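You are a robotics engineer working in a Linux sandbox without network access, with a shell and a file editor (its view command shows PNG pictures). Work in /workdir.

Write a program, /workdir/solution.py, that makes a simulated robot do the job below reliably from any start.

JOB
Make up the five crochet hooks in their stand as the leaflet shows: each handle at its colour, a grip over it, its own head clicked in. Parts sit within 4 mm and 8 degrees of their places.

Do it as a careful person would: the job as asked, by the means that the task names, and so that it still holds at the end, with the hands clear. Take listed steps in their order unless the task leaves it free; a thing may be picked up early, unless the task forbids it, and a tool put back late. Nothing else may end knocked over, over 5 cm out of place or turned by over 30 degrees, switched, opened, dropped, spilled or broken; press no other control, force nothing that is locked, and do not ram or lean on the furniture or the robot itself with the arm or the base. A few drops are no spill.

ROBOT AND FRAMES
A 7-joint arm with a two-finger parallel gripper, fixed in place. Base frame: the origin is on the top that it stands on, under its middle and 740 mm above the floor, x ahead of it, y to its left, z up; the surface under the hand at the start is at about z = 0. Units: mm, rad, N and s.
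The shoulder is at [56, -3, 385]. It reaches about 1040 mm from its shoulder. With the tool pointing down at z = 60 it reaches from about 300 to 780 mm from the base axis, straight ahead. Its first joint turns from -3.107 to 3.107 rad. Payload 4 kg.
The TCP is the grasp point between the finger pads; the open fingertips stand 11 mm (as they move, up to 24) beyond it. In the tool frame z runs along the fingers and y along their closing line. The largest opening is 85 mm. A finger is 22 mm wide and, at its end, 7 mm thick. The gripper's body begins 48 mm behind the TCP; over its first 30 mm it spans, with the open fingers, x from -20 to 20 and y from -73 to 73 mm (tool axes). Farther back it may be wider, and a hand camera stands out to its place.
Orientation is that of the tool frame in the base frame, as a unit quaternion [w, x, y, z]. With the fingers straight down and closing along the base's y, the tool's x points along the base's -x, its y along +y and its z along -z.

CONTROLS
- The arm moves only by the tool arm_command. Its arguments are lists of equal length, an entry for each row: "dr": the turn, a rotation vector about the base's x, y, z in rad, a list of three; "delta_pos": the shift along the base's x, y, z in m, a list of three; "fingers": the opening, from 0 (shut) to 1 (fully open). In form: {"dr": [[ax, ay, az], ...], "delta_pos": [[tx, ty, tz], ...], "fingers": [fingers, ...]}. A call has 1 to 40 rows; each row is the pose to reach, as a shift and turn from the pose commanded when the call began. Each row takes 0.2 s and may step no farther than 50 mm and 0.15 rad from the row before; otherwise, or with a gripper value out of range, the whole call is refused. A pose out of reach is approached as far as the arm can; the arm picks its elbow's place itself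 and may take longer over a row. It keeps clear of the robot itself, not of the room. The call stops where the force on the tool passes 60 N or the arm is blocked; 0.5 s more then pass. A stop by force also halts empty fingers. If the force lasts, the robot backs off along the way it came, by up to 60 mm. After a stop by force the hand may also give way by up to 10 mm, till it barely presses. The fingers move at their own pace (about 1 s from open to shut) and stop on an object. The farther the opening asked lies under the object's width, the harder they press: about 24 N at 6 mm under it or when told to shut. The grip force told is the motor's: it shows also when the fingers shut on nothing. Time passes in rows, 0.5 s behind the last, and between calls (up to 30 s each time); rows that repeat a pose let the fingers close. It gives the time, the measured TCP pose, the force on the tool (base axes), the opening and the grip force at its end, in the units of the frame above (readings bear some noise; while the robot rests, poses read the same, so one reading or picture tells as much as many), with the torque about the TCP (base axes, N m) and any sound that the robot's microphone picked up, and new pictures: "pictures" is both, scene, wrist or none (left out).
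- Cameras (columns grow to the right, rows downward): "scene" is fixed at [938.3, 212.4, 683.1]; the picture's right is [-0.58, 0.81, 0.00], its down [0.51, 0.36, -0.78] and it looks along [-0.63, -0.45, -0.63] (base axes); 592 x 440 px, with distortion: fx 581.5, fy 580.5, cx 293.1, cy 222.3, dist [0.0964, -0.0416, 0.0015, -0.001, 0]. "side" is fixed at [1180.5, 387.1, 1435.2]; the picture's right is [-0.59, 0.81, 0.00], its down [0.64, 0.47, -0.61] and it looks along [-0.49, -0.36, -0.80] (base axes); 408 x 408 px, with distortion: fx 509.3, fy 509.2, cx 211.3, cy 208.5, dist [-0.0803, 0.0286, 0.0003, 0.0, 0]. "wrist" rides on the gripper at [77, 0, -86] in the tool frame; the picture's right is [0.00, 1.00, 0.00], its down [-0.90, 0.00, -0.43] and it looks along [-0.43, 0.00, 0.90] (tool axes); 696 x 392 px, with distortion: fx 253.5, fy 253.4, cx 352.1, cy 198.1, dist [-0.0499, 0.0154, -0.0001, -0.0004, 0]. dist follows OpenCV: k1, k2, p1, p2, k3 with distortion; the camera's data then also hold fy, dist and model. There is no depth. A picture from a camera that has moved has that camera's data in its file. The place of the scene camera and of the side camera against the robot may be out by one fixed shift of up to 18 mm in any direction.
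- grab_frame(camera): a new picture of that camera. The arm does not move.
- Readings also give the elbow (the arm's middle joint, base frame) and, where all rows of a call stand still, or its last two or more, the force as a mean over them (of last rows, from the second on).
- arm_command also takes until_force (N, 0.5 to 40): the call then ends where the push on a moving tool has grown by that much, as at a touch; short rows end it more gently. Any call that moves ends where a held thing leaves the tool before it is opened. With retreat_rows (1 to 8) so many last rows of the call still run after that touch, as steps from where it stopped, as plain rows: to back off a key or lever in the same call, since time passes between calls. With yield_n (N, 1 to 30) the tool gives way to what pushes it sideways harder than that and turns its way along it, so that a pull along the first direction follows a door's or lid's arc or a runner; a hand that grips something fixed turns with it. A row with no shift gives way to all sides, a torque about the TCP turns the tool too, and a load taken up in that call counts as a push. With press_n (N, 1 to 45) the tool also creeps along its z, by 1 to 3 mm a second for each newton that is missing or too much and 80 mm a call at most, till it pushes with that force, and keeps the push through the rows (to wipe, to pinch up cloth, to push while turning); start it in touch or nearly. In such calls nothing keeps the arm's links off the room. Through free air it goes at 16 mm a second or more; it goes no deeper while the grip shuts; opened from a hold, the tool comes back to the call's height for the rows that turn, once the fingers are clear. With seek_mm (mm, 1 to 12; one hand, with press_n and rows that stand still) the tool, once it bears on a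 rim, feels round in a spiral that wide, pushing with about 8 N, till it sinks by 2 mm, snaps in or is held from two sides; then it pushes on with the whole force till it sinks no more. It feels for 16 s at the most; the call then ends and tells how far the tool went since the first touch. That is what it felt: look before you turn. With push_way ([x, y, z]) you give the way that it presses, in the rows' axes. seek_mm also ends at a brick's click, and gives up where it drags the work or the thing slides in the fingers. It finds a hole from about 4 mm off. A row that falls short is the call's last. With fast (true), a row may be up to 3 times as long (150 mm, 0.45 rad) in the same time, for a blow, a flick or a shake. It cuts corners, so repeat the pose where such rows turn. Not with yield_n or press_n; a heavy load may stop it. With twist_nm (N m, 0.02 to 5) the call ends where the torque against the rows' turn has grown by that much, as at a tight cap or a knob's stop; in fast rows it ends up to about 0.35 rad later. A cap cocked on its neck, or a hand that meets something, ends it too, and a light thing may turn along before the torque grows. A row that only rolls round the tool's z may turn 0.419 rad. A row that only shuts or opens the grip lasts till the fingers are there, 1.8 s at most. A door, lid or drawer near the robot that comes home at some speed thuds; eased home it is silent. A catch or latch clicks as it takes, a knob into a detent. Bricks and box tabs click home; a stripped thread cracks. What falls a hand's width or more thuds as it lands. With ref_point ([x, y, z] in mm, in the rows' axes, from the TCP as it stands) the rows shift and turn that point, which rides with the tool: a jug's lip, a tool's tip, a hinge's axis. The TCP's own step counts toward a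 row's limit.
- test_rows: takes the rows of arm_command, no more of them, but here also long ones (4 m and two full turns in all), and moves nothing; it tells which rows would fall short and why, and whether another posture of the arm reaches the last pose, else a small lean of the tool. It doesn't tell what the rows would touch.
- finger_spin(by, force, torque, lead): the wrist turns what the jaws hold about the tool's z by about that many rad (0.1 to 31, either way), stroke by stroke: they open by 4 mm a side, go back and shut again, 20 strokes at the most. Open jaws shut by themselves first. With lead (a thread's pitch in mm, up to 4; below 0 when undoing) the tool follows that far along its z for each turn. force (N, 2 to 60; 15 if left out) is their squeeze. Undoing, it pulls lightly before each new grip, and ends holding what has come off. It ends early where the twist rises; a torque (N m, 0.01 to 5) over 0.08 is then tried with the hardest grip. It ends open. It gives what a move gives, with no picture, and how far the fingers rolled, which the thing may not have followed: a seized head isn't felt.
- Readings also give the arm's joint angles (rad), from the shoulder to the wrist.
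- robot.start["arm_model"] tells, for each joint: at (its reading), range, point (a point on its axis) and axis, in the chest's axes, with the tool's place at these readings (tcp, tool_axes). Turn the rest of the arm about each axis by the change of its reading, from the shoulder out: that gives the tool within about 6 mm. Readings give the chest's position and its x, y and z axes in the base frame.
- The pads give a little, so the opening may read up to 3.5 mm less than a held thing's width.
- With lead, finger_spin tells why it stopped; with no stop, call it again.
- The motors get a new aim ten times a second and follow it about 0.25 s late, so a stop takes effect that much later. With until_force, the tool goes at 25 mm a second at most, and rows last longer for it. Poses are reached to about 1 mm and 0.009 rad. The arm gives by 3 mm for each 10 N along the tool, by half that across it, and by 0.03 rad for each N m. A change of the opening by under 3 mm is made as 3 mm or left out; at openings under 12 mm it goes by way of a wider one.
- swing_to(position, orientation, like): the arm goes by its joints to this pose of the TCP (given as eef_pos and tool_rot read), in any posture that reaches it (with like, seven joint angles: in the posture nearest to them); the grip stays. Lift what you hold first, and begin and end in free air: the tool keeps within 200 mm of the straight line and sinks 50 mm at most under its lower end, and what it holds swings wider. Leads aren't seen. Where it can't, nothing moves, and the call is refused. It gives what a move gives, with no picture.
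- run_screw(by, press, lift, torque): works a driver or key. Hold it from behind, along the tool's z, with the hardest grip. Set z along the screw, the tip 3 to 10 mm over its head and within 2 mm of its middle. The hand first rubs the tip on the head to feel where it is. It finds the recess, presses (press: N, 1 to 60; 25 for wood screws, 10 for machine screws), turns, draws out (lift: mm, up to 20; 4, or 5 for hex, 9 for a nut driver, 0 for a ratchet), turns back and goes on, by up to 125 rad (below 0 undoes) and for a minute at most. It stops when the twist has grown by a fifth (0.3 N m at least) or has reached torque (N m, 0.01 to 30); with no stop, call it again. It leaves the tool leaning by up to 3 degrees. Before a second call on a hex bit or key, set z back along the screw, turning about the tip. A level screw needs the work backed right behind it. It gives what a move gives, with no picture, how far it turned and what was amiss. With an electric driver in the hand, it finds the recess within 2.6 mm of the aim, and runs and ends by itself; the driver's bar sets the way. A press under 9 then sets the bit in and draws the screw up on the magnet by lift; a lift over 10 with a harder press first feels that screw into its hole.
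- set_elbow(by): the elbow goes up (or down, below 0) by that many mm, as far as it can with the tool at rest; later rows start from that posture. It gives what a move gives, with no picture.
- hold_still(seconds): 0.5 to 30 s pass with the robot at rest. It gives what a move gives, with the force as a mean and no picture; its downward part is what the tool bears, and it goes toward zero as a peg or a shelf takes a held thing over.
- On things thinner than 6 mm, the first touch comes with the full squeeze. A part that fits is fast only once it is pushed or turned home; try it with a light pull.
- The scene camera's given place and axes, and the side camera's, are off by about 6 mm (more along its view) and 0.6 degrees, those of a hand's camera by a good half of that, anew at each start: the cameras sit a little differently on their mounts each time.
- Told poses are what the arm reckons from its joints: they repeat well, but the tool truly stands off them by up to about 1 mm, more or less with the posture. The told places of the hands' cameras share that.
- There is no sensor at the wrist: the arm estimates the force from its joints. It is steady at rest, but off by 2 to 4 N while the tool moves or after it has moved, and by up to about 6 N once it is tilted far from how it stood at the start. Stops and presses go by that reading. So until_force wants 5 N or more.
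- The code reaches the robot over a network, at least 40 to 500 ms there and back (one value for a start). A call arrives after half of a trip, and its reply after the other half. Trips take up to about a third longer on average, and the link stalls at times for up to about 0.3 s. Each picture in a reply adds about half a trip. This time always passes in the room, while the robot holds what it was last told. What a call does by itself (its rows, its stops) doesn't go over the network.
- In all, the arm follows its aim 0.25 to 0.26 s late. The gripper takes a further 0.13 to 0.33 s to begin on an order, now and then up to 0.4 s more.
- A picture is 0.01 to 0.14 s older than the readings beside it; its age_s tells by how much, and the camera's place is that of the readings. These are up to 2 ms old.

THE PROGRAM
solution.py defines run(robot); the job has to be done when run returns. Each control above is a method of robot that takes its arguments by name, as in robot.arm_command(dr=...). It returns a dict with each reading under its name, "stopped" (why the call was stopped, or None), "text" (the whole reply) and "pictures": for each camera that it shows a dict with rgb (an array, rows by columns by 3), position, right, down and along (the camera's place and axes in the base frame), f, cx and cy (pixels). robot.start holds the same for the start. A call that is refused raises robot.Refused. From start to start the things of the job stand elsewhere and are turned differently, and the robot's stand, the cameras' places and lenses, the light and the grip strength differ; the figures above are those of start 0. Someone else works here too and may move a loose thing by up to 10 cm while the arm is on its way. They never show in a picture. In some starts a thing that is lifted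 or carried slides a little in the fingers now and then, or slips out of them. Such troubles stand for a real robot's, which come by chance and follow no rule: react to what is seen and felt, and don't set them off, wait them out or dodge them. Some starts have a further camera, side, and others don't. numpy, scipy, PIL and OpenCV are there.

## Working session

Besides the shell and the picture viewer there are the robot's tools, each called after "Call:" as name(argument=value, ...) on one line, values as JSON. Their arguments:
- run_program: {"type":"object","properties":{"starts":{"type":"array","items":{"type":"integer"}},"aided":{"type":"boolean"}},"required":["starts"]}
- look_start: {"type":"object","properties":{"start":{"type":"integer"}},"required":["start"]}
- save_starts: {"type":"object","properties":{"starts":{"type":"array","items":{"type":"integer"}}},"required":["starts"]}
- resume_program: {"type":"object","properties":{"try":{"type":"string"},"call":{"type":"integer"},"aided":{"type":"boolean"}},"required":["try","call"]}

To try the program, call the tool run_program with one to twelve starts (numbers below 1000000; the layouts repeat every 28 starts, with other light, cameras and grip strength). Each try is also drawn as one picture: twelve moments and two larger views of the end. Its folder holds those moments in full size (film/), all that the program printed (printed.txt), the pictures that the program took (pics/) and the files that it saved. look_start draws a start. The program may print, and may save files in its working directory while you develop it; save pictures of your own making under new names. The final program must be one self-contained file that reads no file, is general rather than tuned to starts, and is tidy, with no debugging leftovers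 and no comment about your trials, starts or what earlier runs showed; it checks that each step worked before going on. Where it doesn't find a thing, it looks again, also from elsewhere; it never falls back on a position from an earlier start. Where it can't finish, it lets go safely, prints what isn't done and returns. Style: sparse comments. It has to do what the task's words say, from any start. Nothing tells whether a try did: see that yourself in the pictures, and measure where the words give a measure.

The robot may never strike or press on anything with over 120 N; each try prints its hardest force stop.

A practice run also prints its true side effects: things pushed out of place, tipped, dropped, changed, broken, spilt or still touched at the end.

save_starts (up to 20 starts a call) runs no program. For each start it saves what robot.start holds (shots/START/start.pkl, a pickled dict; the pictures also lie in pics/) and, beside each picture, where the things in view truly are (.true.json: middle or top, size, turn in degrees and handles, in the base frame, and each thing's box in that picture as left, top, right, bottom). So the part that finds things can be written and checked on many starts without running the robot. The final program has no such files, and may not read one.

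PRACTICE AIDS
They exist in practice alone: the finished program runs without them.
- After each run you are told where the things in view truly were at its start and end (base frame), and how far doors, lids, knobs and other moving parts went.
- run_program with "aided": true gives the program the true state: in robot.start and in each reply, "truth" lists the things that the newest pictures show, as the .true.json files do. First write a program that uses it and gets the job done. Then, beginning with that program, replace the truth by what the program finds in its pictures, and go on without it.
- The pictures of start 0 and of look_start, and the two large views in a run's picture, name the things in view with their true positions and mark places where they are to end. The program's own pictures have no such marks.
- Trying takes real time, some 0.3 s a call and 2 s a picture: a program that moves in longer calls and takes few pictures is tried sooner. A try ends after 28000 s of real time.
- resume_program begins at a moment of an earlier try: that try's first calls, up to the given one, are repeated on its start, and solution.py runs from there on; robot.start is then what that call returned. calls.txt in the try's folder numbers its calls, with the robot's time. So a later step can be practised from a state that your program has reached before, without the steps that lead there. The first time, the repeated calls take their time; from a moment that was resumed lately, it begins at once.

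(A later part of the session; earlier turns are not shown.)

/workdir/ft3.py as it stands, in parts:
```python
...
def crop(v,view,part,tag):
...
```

Call:
run_program(starts=[286,288,314,316,143,144,145,147,149,150,151,152])

```text
start 286: the program ran to its end; ended at 822 s after 376 calls; force stops 0; side effects: none; picture: runs/051_start286/film.png
truly, at the start (base frame, mm): hook stand middle [737.0, 250.0, 17.0], turned -127.0 degrees; green hook handle middle [602.0, 398.0, 49.0], turned -132.0 degrees; rubber grip middle [824.0, 500.0, 20.0], turned 155.0 degrees; red hook handle middle [535.0, 324.0, 49.0], turned -132.0 degrees; rubber grip middle [922.0, 285.0, 20.0], turned 57.0 degrees; blue hook handle middle [669.0, 472.0, 49.0], turned -132.0 degrees; rubber grip middle [565.0, 125.0, 20.0], turned 0.0 degrees; purple hook handle middle [568.0, 361.0, 49.0], turned -132.0 degrees; rubber grip middle [650.0, 76.0, 20.0], turned -170.0 degrees; yellow hook handle middle [636.0, 435.0, 49.0], turned -132.0 degrees; rubber grip middle [570.0, 50.0, 20.0], turned -109.0 degrees; green hook head middle [506.0, 194.0, 44.0], turned -135.0 degrees; red hook head middle [612.0, 300.0, 44.0], turned -135.0 degrees; blue hook head middle [470.0, 159.0, 44.0], turned -135.0 degrees; purple hook head middle [576.0, 265.0, 44.0], turned -135.0 degrees; yellow hook head middle [541.0, 230.0, 44.0], turned -135.0 degrees
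truly, at the end (base frame, mm): hook stand middle [737.0, 250.0, 17.0], turned -127.0 degrees; green hook handle middle [799.0, 333.0, 55.0], turned -140.0 degrees; rubber grip middle [799.0, 332.0, 78.0], turned 79.0 degrees; red hook handle middle [769.0, 291.0, 55.0], turned -155.0 degrees; rubber grip middle [769.0, 292.0, 78.0], turned 3.0 degrees; blue hook handle middle [737.0, 249.0, 55.0], turned -125.0 degrees; rubber grip middle [706.0, 207.0, 78.0], turned 23.0 degrees; purple hook handle middle [707.0, 208.0, 55.0], turned -132.0 degrees; rubber grip middle [675.0, 165.0, 78.0], turned -163.0 degrees; yellow hook handle middle [675.0, 166.0, 55.0], turned -137.0 degrees; rubber grip middle [737.0, 250.0, 78.0], turned -112.0 degrees; green hook head middle [799.0, 333.0, 120.0], turned 75.0 degrees; red hook head middle [769.0, 291.0, 120.0], turned -143.0 degrees; blue hook head middle [737.0, 249.0, 120.0], turned 81.0 degrees; purple hook head middle [707.0, 208.0, 120.0], turned -144.0 degrees; yellow hook head middle [675.0, 166.0, 120.0], turned -135.0 degrees

start 288: the program ran to its end; ended at 922 s after 413 calls; force stops 0; side effects: none; picture: runs/051_start288/film.png
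truly, at the start (base frame, mm): hook stand middle [667.0, -312.0, 17.0], turned -5.0 degrees; green hook handle middle [735.0, -97.0, 49.0], turned -178.0 degrees; rubber grip middle [962.0, -346.0, 20.0], turned -95.0 degrees; red hook handle middle [635.0, -100.0, 49.0], turned -178.0 degrees; rubber grip middle [909.0, -240.0, 20.0], turned 38.0 degrees; blue hook handle middle [835.0, -94.0, 49.0], turned -178.0 degrees; rubber grip middle [403.0, -262.0, 20.0], turned 169.0 degrees; purple hook handle middle [685.0, -98.0, 49.0], turned -178.0 degrees; rubber grip middle [388.0, -416.0, 20.0], turned -162.0 degrees; yellow hook handle middle [785.0, -96.0, 49.0], turned -178.0 degrees; rubber grip middle [461.0, -278.0, 20.0], turned -149.0 degrees; green hook head middle [450.0, -185.0, 44.0], turned -176.0 degrees; red hook head middle [600.0, -173.0, 44.0], turned -176.0 degrees; blue hook head middle [400.0, -188.0, 44.0], turned -176.0 degrees; purple hook head middle [550.0, -177.0, 44.0], turned -176.0 degrees; yellow hook head middle [500.0, -181.0, 44.0], turned -176.0 degrees
truly, at the end (base frame, mm): hook stand middle [667.0, -312.0, 17.0], turned -5.0 degrees; green hook handle middle [564.0, -304.0, 55.0], turned -178.0 degrees; rubber grip middle [771.0, -320.0, 78.0], turned -150.0 degrees; red hook handle middle [616.0, -307.0, 55.0], turned -178.0 degrees; rubber grip middle [719.0, -317.0, 78.0], turned -78.0 degrees; blue hook handle middle [667.0, -312.0, 55.0], turned -178.0 degrees; rubber grip middle [667.0, -313.0, 78.0], turned -123.0 degrees; purple hook handle middle [719.0, -317.0, 55.0], turned 167.0 degrees; rubber grip middle [615.0, -308.0, 78.0], turned -163.0 degrees; yellow hook handle middle [770.0, -321.0, 55.0],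 turned 167.0 degrees; rubber grip middle [565.0, -304.0, 78.0], turned -149.0 degrees; green hook head middle [564.0, -304.0, 120.0], turned -176.0 degrees; red hook head middle [616.0, -307.0, 120.0], turned -176.0 degrees; blue hook head middle [667.0, -312.0, 120.0], turned -108.0 degrees; purple hook head middle [719.0, -317.0, 120.0], turned -55.0 degrees; yellow hook head middle [770.0, -321.0, 120.0], turned 64.0 degrees
Looking round again: a grip is not in the hand.

start 314: the program ran to its end; ended at 832 s after 385 calls; force stops 0; side effects: none; picture: runs/051_start314/film.png
truly, at the start (base frame, mm): hook stand middle [737.0, 250.0, 17.0], turned -127.0 degrees; green hook handle middle [602.0, 398.0, 49.0], turned -132.0 degrees; rubber grip middle [824.0, 500.0, 20.0], turned 155.0 degrees; red hook handle middle [535.0, 324.0, 49.0], turned -132.0 degrees; rubber grip middle [922.0, 285.0, 20.0], turned 57.0 degrees; blue hook handle middle [669.0, 472.0, 49.0], turned -132.0 degrees; rubber grip middle [565.0, 125.0, 20.0], turned 0.0 degrees; purple hook handle middle [568.0, 361.0, 49.0], turned -132.0 degrees; rubber grip middle [650.0, 76.0, 20.0], turned -170.0 degrees; yellow hook handle middle [636.0, 435.0, 49.0], turned -132.0 degrees; rubber grip middle [570.0, 50.0, 20.0], turned -109.0 degrees; green hook head middle [506.0, 194.0, 44.0], turned -135.0 degrees; red hook head middle [612.0, 300.0, 44.0], turned -135.0 degrees; blue hook head middle [470.0, 159.0, 44.0], turned -135.0 degrees; purple hook head middle [576.0, 265.0, 44.0], turned -135.0 degrees; yellow hook head middle [541.0, 230.0, 44.0], turned -135.0 degrees
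truly, at the end (base frame, mm): hook stand middle [737.0, 250.0, 17.0], turned -127.0 degrees; green hook handle middle [799.0, 333.0, 55.0], turned -140.0 degrees; rubber grip middle [769.0, 292.0, 78.0], turned -55.0 degrees; red hook handle middle [769.0, 291.0, 55.0], turned -170.0 degrees; rubber grip middle [799.0, 333.0, 78.0], turned -2.0 degrees; blue hook handle middle [737.0, 250.0, 55.0], turned -124.0 degrees; rubber grip middle [707.0, 207.0, 78.0], turned 6.0 degrees; purple hook handle middle [707.0, 208.0, 55.0], turned -133.0 degrees; rubber grip middle [675.0, 166.0, 78.0], turned -161.0 degrees; yellow hook handle middle [675.0, 166.0, 55.0], turned -139.0 degrees; rubber grip middle [737.0, 250.0, 78.0], turned -123.0 degrees; green hook head middle [799.0, 333.0, 120.0], turned 75.0 degrees; red hook head middle [769.0, 292.0, 120.0], turned -143.0 degrees; blue hook head middle [737.0, 249.0, 120.0], turned 90.0 degrees; purple hook head middle [707.0, 208.0, 120.0], turned -142.0 degrees; yellow hook head middle [675.0, 166.0, 120.0], turned -135.0 degrees
Looking round again: a grip is no longer where it was.

start 316: the program ran to its end; ended at 854 s after 377 calls; force stops 0; side effects: none; picture: runs/051_start316/film.png
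truly, at the start (base frame, mm): hook stand middle [667.0, -312.0, 17.0], turned -5.0 degrees; green hook handle middle [735.0, -97.0, 49.0], turned -178.0 degrees; rubber grip middle [962.0, -346.0, 20.0], turned -95.0 degrees; red hook handle middle [635.0, -100.0, 49.0], turned -178.0 degrees; rubber grip middle [909.0, -240.0, 20.0], turned 38.0 degrees; blue hook handle middle [835.0, -94.0, 49.0], turned -178.0 degrees; rubber grip middle [403.0, -262.0, 20.0], turned 169.0 degrees; purple hook handle middle [685.0, -98.0, 49.0], turned -178.0 degrees; rubber grip middle [388.0, -416.0, 20.0], turned -162.0 degrees; yellow hook handle middle [785.0, -96.0, 49.0], turned -178.0 degrees; rubber grip middle [461.0, -278.0, 20.0], turned -149.0 degrees; green hook head middle [450.0, -185.0, 44.0], turned -176.0 degrees; red hook head middle [600.0, -173.0, 44.0], turned -176.0 degrees; blue hook head middle [400.0, -188.0, 44.0], turned -176.0 degrees; purple hook head middle [550.0, -177.0, 44.0], turned -176.0 degrees; yellow hook head middle [500.0, -181.0, 44.0], turned -176.0 degrees
truly, at the end (base frame, mm): hook stand middle [667.0, -312.0, 17.0], turned -5.0 degrees; green hook handle middle [563.0, -304.0, 55.0], turned -180.0 degrees; rubber grip middle [719.0, -317.0, 78.0], turned -164.0 degrees; red hook handle middle [615.0, -308.0, 55.0], turned -178.0 degrees; rubber grip middle [771.0, -321.0, 78.0], turned -13.0 degrees; blue hook handle middle [667.0, -313.0, 55.0], turned -178.0 degrees; rubber grip middle [667.0, -313.0, 78.0], turned -122.0 degrees; purple hook handle middle [719.0, -317.0, 55.0], turned 167.0 degrees; rubber grip middle [615.0, -309.0, 78.0], turned -157.0 degrees; yellow hook handle middle [771.0, -321.0, 55.0],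 turned -178.0 degrees; rubber grip middle [563.0, -304.0, 78.0], turned -149.0 degrees; green hook head middle [563.0, -304.0, 120.0], turned -168.0 degrees; red hook head middle [615.0, -308.0, 120.0], turned -168.0 degrees; blue hook head middle [667.0, -312.0, 120.0], turned -108.0 degrees; purple hook head middle [720.0, -317.0, 120.0], turned 132.0 degrees; yellow hook head middle [771.0, -321.0, 120.0], turned 65.0 degrees
Looking round again: a grip is no longer where it was.

start 143: the program ran to its end; ended at 898 s after 371 calls; force stops 0; side effects: none; picture: runs/051_start143/film.png
truly, at the start (base frame, mm): hook stand middle [420.0, -295.0, 17.0], turned -175.0 degrees; green hook handle middle [600.0, -133.0, 49.0], turned 155.0 degrees; rubber grip middle [788.0, -353.0, 20.0], turned 93.0 degrees; red hook handle middle [509.0, -91.0, 49.0], turned 155.0 degrees; rubber grip middle [605.0, -273.0, 20.0], turned -140.0 degrees; blue hook handle middle [691.0, -174.0, 49.0], turned 155.0 degrees; rubber grip middle [235.0, -286.0, 20.0], turned -104.0 degrees; purple hook handle middle [554.0, -112.0, 49.0], turned 155.0 degrees; rubber grip middle [219.0, -337.0, 20.0], turned -151.0 degrees; yellow hook handle middle [645.0, -153.0, 49.0], turned 155.0 degrees; rubber grip middle [166.0, -454.0, 20.0], turned 170.0 degrees; green hook head middle [248.0, -171.0, 44.0], turned -177.0 degrees; red hook head middle [398.0, -162.0, 44.0], turned -177.0 degrees; blue hook head middle [198.0, -174.0, 44.0], turned -177.0 degrees; purple hook head middle [348.0, -165.0, 44.0], turned -177.0 degrees; yellow hook head middle [298.0, -168.0, 44.0], turned -177.0 degrees
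truly, at the end (base frame, mm): hook stand middle [420.0, -295.0, 17.0], turned -175.0 degrees; green hook handle middle [523.0, -287.0, 55.0], turned 155.0 degrees; rubber grip middle [471.0, -291.0, 78.0], turned 138.0 degrees; red hook handle middle [471.0, -291.0, 55.0], turned 155.0 degrees; rubber grip middle [524.0, -286.0, 78.0], turned -121.0 degrees; blue hook handle middle [420.0, -296.0, 55.0], turned 157.0 degrees; rubber grip middle [367.0, -300.0, 78.0], turned -74.0 degrees; purple hook handle middle [367.0, -300.0, 55.0], turned 147.0 degrees; rubber grip middle [315.0, -304.0, 78.0], turned -153.0 degrees; yellow hook handle middle [315.0, -304.0, 55.0], turned 142.0 degrees; rubber grip middle [420.0, -296.0, 78.0], turned -150.0 degrees; green hook head middle [523.0, -287.0, 120.0], turned -169.0 degrees; red hook head middle [471.0, -291.0, 120.0], turned -177.0 degrees; blue hook head middle [420.0, -296.0, 120.0], turned -124.0 degrees; purple hook head middle [367.0, -300.0, 120.0], turned 176.0 degrees; yellow hook head middle [316.0, -304.0, 120.0], turned -139.0 degrees
Looking round again: a grip is no longer where it was.

start 144: the program ran to its end; ended at 789 s after 372 calls; force stops 0; side effects: none; picture: runs/051_start144/film.png
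truly, at the start (base frame, mm): hook stand middle [337.0, -353.0, 17.0], turned 165.0 degrees; green hook handle middle [487.0, -194.0, 49.0], turned 179.0 degrees; rubber grip middle [559.0, -373.0, 20.0], turned 66.0 degrees; red hook handle middle [387.0, -192.0, 49.0], turned 179.0 degrees; rubber grip middle [530.0, -297.0, 20.0], turned -96.0 degrees; blue hook handle middle [587.0, -196.0, 49.0], turned 179.0 degrees; rubber grip middle [140.0, -382.0, 20.0], turned 78.0 degrees; purple hook handle middle [437.0, -193.0, 49.0], turned 179.0 degrees; rubber grip middle [89.0, -416.0, 20.0], turned -27.0 degrees; yellow hook handle middle [537.0, -195.0, 49.0], turned 179.0 degrees; rubber grip middle [82.0, -286.0, 20.0], turned 149.0 degrees; green hook head middle [147.0, -216.0, 44.0], turned -172.0 degrees; red hook head middle [295.0, -194.0, 44.0], turned -172.0 degrees; blue hook head middle [97.0, -223.0, 44.0], turned -172.0 degrees; purple hook head middle [246.0, -201.0, 44.0], turned -172.0 degrees; yellow hook head middle [196.0, -209.0, 44.0], turned -172.0 degrees
truly, at the end (base frame, mm): hook stand middle [337.0, -353.0, 17.0], turned 165.0 degrees; green hook handle middle [438.0, -378.0, 55.0], turned 177.0 degrees; rubber grip middle [388.0, -365.0, 78.0], turned -94.0 degrees; red hook handle middle [388.0, -366.0, 55.0], turned 179.0 degrees; rubber grip middle [438.0, -378.0, 78.0], turned -95.0 degrees; blue hook handle middle [337.0, -352.0, 55.0], turned 179.0 degrees; rubber grip middle [288.0, -339.0, 78.0], turned 99.0 degrees; purple hook handle middle [287.0, -339.0, 55.0], turned 180.0 degrees; rubber grip middle [238.0, -326.0, 78.0], turned -6.0 degrees; yellow hook handle middle [237.0, -326.0, 55.0], turned 164.0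 degrees; rubber grip middle [337.0, -352.0, 78.0], turned -152.0 degrees; green hook head middle [438.0, -378.0, 120.0], turned -164.0 degrees; red hook head middle [388.0, -366.0, 120.0], turned -180.0 degrees; blue hook head middle [337.0, -352.0, 120.0], turned -105.0 degrees; purple hook head middle [287.0, -339.0, 120.0], turned -180.0 degrees; yellow hook head middle [237.0, -326.0, 120.0], turned -142.0 degrees
Looking round again: a grip is not in the hand.

start 145: the program ran to its end; ended at 1240 s after 472 calls; force stops 0; side effects: none; picture: runs/051_start145/film.png
truly, at the start (base frame, mm): hook stand middle [172.0, -453.0, 17.0], turned 142.0 degrees; green hook handle middle [367.0, -333.0, 49.0], turned 125.0 degrees; rubber grip middle [420.0, -691.0, 20.0], turned -171.0 degrees; red hook handle middle [310.0, -251.0, 49.0], turned 125.0 degrees; rubber grip middle [365.0, -529.0, 20.0], turned -55.0 degrees; blue hook handle middle [425.0, -415.0, 49.0], turned 125.0 degrees; rubber grip middle [76.0, -302.0, 20.0], turned 171.0 degrees; purple hook handle middle [339.0, -292.0, 49.0], turned 125.0 degrees; rubber grip middle [21.0, -324.0, 20.0], turned 147.0 degrees; yellow hook handle middle [396.0, -374.0, 49.0], turned 125.0 degrees; rubber grip middle [-28.0, -279.0, 20.0], turned 88.0 degrees; green hook head middle [135.0, -268.0, 44.0], turned 141.0 degrees; red hook head middle [251.0, -363.0, 44.0], turned 141.0 degrees; blue hook head middle [96.0, -237.0, 44.0], turned 141.0 degrees; purple hook head middle [212.0, -332.0, 44.0], turned 141.0 degrees; yellow hook head middle [174.0, -300.0, 44.0], turned 141.0 degrees
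truly, at the end (base frame, mm): hook stand middle [172.0, -453.0, 17.0], turned 142.0 degrees; green hook handle middle [254.0, -516.0, 55.0], turned 127.0 degrees; rubber grip middle [213.0, -485.0, 78.0], turned -133.0 degrees; red hook handle middle [213.0, -485.0, 55.0], turned 116.0 degrees; rubber grip middle [254.0, -516.0, 78.0], turned -77.0 degrees; blue hook handle middle [171.0, -453.0, 55.0], turned -159.0 degrees; rubber grip middle [171.0, -452.0, 78.0], turned -113.0 degrees; purple hook handle middle [130.0, -421.0, 55.0], turned 117.0 degrees; rubber grip middle [88.0, -390.0, 78.0], turned -175.0 degrees; yellow hook handle middle [89.0, -389.0, 55.0], turned 118.0 degrees; rubber grip middle [130.0, -421.0, 78.0], turned 148.0 degrees; green hook head middle [255.0, -516.0, 120.0], turned 148.0 degrees; red hook head middle [213.0, -485.0, 120.0], turned 129.0 degrees; blue hook head middle [172.0, -453.0, 120.0], turned -173.0 degrees; purple hook head middle [130.0, -421.0, 120.0], turned 133.0 degrees; yellow hook head middle [89.0, -389.0, 120.0], turned 171.0 degrees
Looking round again: the blue handle is not in the hand.

start 147: the program ran to its end; ended at 663 s after 343 calls; force stops 0; side effects: none; picture: runs/051_start147/film.png
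truly, at the start (base frame, mm): hook stand middle [432.0, -268.0, 17.0], turned -179.0 degrees; green hook handle middle [564.0, -84.0, 49.0], turned -176.0 degrees; rubber grip middle [728.0, -107.0, 20.0], turned -48.0 degrees; red hook handle middle [464.0, -91.0, 49.0], turned -176.0 degrees; rubber grip middle [492.0, -150.0, 20.0], turned 161.0 degrees; blue hook handle middle [663.0, -77.0, 49.0], turned -176.0 degrees; rubber grip middle [211.0, -274.0, 20.0], turned 168.0 degrees; purple hook handle middle [514.0, -88.0, 49.0], turned -176.0 degrees; rubber grip middle [192.0, -231.0, 20.0], turned 170.0 degrees; yellow hook handle middle [613.0, -81.0, 49.0], turned -176.0 degrees; rubber grip middle [123.0, -248.0, 20.0], turned 149.0 degrees; green hook head middle [228.0, -114.0, 44.0], turned -159.0 degrees; red hook head middle [367.0, -59.0, 44.0], turned -159.0 degrees; blue hook head middle [181.0, -133.0, 44.0], turned -159.0 degrees; purple hook head middle [321.0, -78.0, 44.0], turned -159.0 degrees; yellow hook head middle [274.0, -96.0, 44.0], turned -159.0 degrees
truly, at the end (base frame, mm): hook stand middle [432.0, -268.0, 17.0], turned -179.0 degrees; green hook handle middle [536.0, -267.0, 55.0], turned -176.0 degrees; rubber grip middle [536.0, -267.0, 78.0], turned -44.0 degrees; red hook handle middle [484.0, -267.0, 55.0], turned -176.0 degrees; rubber grip middle [484.0, -267.0, 78.0], turned -153.0 degrees; blue hook handle middle [431.0, -268.0, 55.0], turned -176.0 degrees; rubber grip middle [328.0, -270.0, 78.0], turned -154.0 degrees; purple hook handle middle [380.0, -268.0, 55.0], turned -176.0 degrees; rubber grip middle [381.0, -269.0, 78.0], turned -138.0 degrees; yellow hook handle middle [327.0, -269.0, 55.0],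 turned 161.0 degrees; rubber grip middle [431.0, -268.0, 78.0], turned -137.0 degrees; green hook head middle [536.0, -267.0, 120.0], turned -166.0 degrees; red hook head middle [484.0, -267.0, 120.0], turned -166.0 degrees; blue hook head middle [432.0, -268.0, 120.0], turned 156.0 degrees; purple hook head middle [380.0, -269.0, 120.0], turned -174.0 degrees; yellow hook head middle [328.0, -270.0, 120.0], turned -136.0 degrees

start 149: the program ran to its end; ended at 712 s after 344 calls; force stops 0; side effects: none; picture: runs/051_start149/film.png
truly, at the start (base frame, mm): hook stand middle [443.0, -374.0, 17.0], turned -175.0 degrees; green hook handle middle [547.0, -122.0, 49.0], turned -177.0 degrees; rubber grip middle [788.0, -243.0, 20.0], turned -91.0 degrees; red hook handle middle [447.0, -128.0, 49.0], turned -177.0 degrees; rubber grip middle [665.0, -272.0, 20.0], turned 72.0 degrees; blue hook handle middle [647.0, -117.0, 49.0], turned -177.0 degrees; rubber grip middle [244.0, -398.0, 20.0], turned 72.0 degrees; purple hook handle middle [497.0, -125.0, 49.0], turned -177.0 degrees; rubber grip middle [272.0, -310.0, 20.0], turned 136.0 degrees; yellow hook handle middle [597.0, -120.0, 49.0], turned -177.0 degrees; rubber grip middle [161.0, -423.0, 20.0], turned -151.0 degrees; green hook head middle [205.0, -236.0, 44.0], turned 179.0 degrees; red hook head middle [355.0, -238.0, 44.0], turned 179.0 degrees; blue hook head middle [155.0, -236.0, 44.0], turned 179.0 degrees; purple hook head middle [305.0, -237.0, 44.0], turned 179.0 degrees; yellow hook head middle [255.0, -237.0, 44.0], turned 179.0 degrees
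truly, at the end (base frame, mm): hook stand middle [443.0, -374.0, 17.0], turned -175.0 degrees; green hook handle middle [547.0, -365.0, 55.0], turned -176.0 degrees; rubber grip middle [495.0, -369.0, 78.0], turned -74.0 degrees; red hook handle middle [495.0, -369.0, 55.0], turned -177.0 degrees; rubber grip middle [546.0, -365.0, 78.0], turned 65.0 degrees; blue hook handle middle [443.0, -374.0, 55.0], turned -177.0 degrees; rubber grip middle [340.0, -383.0, 78.0], turned 97.0 degrees; purple hook handle middle [391.0, -378.0, 55.0], turned -176.0 degrees; rubber grip middle [443.0, -374.0, 78.0], turned -177.0 degrees; yellow hook handle middle [340.0, -383.0, 55.0], turned -177.0 degrees; rubber grip middle [391.0, -379.0, 78.0], turned -103.0 degrees; green hook head middle [547.0, -365.0, 120.0], turned -128.0 degrees; red hook head middle [495.0, -369.0, 120.0], turned 180.0 degrees; blue hook head middle [443.0, -374.0, 120.0], turned -106.0 degrees; purple hook head middle [391.0, -379.0, 120.0], turned -173.0 degrees; yellow hook head middle [340.0, -384.0, 120.0], turned -128.0 degrees

start 150: the program ran to its end; ended at 875 s after 380 calls; force stops 0; side effects: none; picture: runs/051_start150/film.png
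truly, at the start (base frame, mm): hook stand middle [277.0, 441.0, 17.0], turned 82.0 degrees; green hook handle middle [124.0, 594.0, 49.0], turned -93.0 degrees; rubber grip middle [148.0, 779.0, 20.0], turned 179.0 degrees; red hook handle middle [119.0, 494.0, 49.0], turned -93.0 degrees; rubber grip middle [270.0, 614.0, 20.0], turned -9.0 degrees; blue hook handle middle [128.0, 694.0, 49.0], turned -93.0 degrees; rubber grip middle [283.0, 232.0, 20.0], turned -49.0 degrees; purple hook handle middle [121.0, 544.0, 49.0], turned -93.0 degrees; rubber grip middle [369.0, 191.0, 20.0], turned -25.0 degrees; yellow hook handle middle [126.0, 644.0, 49.0], turned -93.0 degrees; rubber grip middle [233.0, 244.0, 20.0], turned -59.0 degrees; green hook head middle [136.0, 200.0, 44.0], turned -85.0 degrees; red hook head middle [122.0, 350.0, 44.0], turned -85.0 degrees; purple hook head middle [127.0, 300.0, 44.0], turned -85.0 degrees; yellow hook head middle [131.0, 250.0, 44.0], turned -85.0 degrees; hook set leaflet middle [473.0, 455.0, 133.0], turned -85.0 degrees
truly, at the end (base frame, mm): hook stand middle [277.0, 441.0, 17.0], turned 82.0 degrees; green hook handle middle [263.0, 339.0, 55.0], turned -108.0 degrees; rubber grip middle [283.0, 492.0, 78.0], turned 142.0 degrees; red hook handle middle [270.0, 389.0, 55.0], turned -93.0 degrees; rubber grip middle [290.0, 544.0, 78.0], turned -9.0 degrees; blue hook handle middle [277.0, 441.0, 55.0], turned -92.0 degrees; rubber grip middle [263.0, 339.0, 78.0], turned -19.0 degrees; purple hook handle middle [284.0, 492.0, 55.0], turned -93.0 degrees; rubber grip middle [277.0, 442.0, 78.0], turned -61.0 degrees; yellow hook handle middle [291.0, 544.0, 55.0], turned -92.0 degrees; rubber grip middle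 [270.0, 389.0, 78.0], turned -21.0 degrees; green hook head middle [264.0, 339.0, 120.0], turned -107.0 degrees; red hook head middle [270.0, 390.0, 120.0], turned -92.0 degrees; blue hook head middle [277.0, 441.0, 120.0], turned -107.0 degrees; purple hook head middle [284.0, 493.0, 120.0], turned -92.0 degrees; yellow hook head middle [291.0, 544.0, 120.0], turned -77.0 degrees
Looking round again: a grip is no longer where it was.

start 151: the program ran to its end; ended at 670 s after 346 calls; force stops 0; side effects: none; picture: runs/051_start151/film.png
truly, at the start (base frame, mm): hook stand middle [174.0, -568.0, 17.0], turned 120.0 degrees; green hook handle middle [388.0, -583.0, 49.0], turned 137.0 degrees; rubber grip middle [377.0, -691.0, 20.0], turned 179.0 degrees; red hook handle middle [315.0, -514.0, 49.0], turned 137.0 degrees; rubber grip middle [272.0, -710.0, 20.0], turned -74.0 degrees; blue hook handle middle [461.0, -651.0, 49.0], turned 137.0 degrees; rubber grip middle [23.0, -399.0, 20.0], turned 102.0 degrees; purple hook handle middle [352.0, -548.0, 49.0], turned 137.0 degrees; rubber grip middle [-1.0, -474.0, 20.0], turned 53.0 degrees; yellow hook handle middle [425.0, -617.0, 49.0], turned 137.0 degrees; rubber grip middle [7.0, -326.0, 20.0], turned 125.0 degrees; green hook head middle [179.0, -257.0, 44.0], turned 104.0 degrees; red hook head middle [216.0, -402.0, 44.0], turned 104.0 degrees; blue hook head middle [167.0, -208.0, 44.0], turned 104.0 degrees; purple hook head middle [204.0, -354.0, 44.0], turned 104.0 degrees; yellow hook head middle [191.0, -305.0, 44.0], turned 104.0 degrees
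truly, at the end (base frame, mm): hook stand middle [174.0, -568.0, 17.0], turned 120.0 degrees; green hook handle middle [226.0, -657.0, 55.0], turned 137.0 degrees; rubber grip middle [200.0, -613.0, 78.0], turned 173.0 degrees; red hook handle middle [200.0, -612.0, 55.0], turned 137.0 degrees; rubber grip middle [226.0, -658.0, 78.0], turned -77.0 degrees; blue hook handle middle [174.0, -567.0, 55.0], turned 136.0 degrees; rubber grip middle [147.0, -523.0, 78.0], turned 117.0 degrees; purple hook handle middle [148.0, -523.0, 55.0], turned 137.0 degrees; rubber grip middle [121.0, -478.0, 78.0], turned 53.0 degrees; yellow hook handle middle [121.0, -478.0, 55.0], turned 144.0 degrees; rubber grip middle [174.0, -568.0, 78.0], turned 155.0 degrees; green hook head middle [226.0, -657.0, 120.0], turned 179.0 degrees; red hook head middle [200.0, -613.0, 120.0], turned 104.0 degrees; blue hook head middle [174.0, -568.0, 120.0], turned 104.0 degrees; purple hook head middle [148.0, -523.0, 120.0], turned 96.0 degrees; yellow hook head middle [121.0, -478.0, 120.0], turned 111.0 degrees

start 152: the program ran to its end; ended at 954 s after 373 calls; force stops 0; side effects: none; picture: runs/051_start152/film.png
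truly, at the start (base frame, mm): hook stand middle [432.0, -281.0, 17.0], turned 179.0 degrees; green hook handle middle [597.0, -173.0, 49.0], turned -176.0 degrees; rubber grip middle [634.0, -255.0, 20.0], turned 80.0 degrees; red hook handle middle [497.0, -180.0, 49.0], turned -176.0 degrees; rubber grip middle [628.0, -326.0, 20.0], turned -164.0 degrees; blue hook handle middle [697.0, -166.0, 49.0], turned -176.0 degrees; rubber grip middle [255.0, -274.0, 20.0], turned -136.0 degrees; purple hook handle middle [547.0, -177.0, 49.0], turned -176.0 degrees; rubber grip middle [313.0, -172.0, 20.0], turned 163.0 degrees; yellow hook handle middle [647.0, -170.0, 49.0], turned -176.0 degrees; rubber grip middle [196.0, -193.0, 20.0], turned 164.0 degrees; green hook head middle [313.0, -62.0, 44.0], turned 175.0 degrees; red hook head middle [462.0, -74.0, 44.0], turned 175.0 degrees; blue hook head middle [263.0, -58.0, 44.0], turned 175.0 degrees; purple hook head middle [413.0, -70.0, 44.0], turned 175.0 degrees; yellow hook head middle [363.0, -66.0, 44.0], turned 175.0 degrees
truly, at the end (base frame, mm): hook stand middle [432.0, -281.0, 17.0], turned 179.0 degrees; green hook handle middle [536.0, -282.0, 55.0], turned -176.0 degrees; rubber grip middle [536.0, -282.0, 78.0], turned 80.0 degrees; red hook handle middle [484.0, -282.0, 55.0], turned -176.0 degrees; rubber grip middle [484.0, -282.0, 78.0], turned 180.0 degrees; blue hook handle middle [433.0, -281.0, 55.0], turned -176.0 degrees; rubber grip middle [328.0, -280.0, 78.0], turned -122.0 degrees; purple hook handle middle [381.0, -280.0, 55.0], turned -176.0 degrees; rubber grip middle [381.0, -280.0, 78.0], turned 178.0 degrees; yellow hook handle middle [328.0, -280.0, 55.0], turned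 -176.0 degrees; rubber grip middle [433.0, -281.0, 78.0], turned -145.0 degrees; green hook head middle [536.0, -282.0, 120.0], turned 167.0 degrees; red hook head middle [484.0, -282.0, 120.0], turned 168.0 degrees; blue hook head middle [433.0, -281.0, 120.0], turned -170.0 degrees; purple hook head middle [381.0, -280.0, 120.0], turned 168.0 degrees; yellow hook head middle [328.0, -280.0, 120.0], turned -169.0 degrees
Looking round again: a grip is no longer where it was.
```

```bash
cd /workdir; cmp solution.py sol_051.py && cmp solution.py runs/051_start152/solution.py && echo same; python3 - <<'EOF'
import glob
from PIL import Image, ImageDraw
ims=[]
for r in sorted(glob.glob('runs/051_*')):
    f=sorted(glob.glob(r+'/film/*'))
    im=Image.open(r+'/film.png').convert('RGB').crop((960,400,1280,600))
    ImageDraw.Draw(im).text((4,186),r[-3:],fill=(255,255,0)); ims.append(im)
m=Image.new('RGB',(4*320,3*200))
for k,i in enumerate(ims): m.paste(i,(k%4*320,k//4*200))
m.save('v/m.png')
EOF
```

```text
same
```

View /workdir/v/m.png

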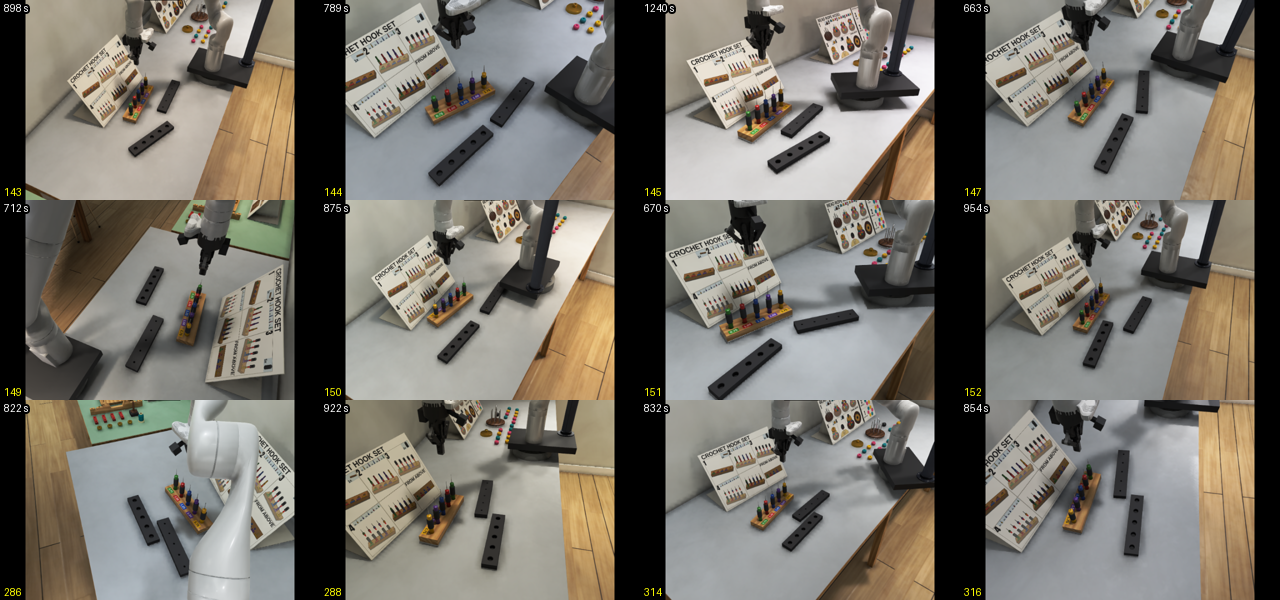

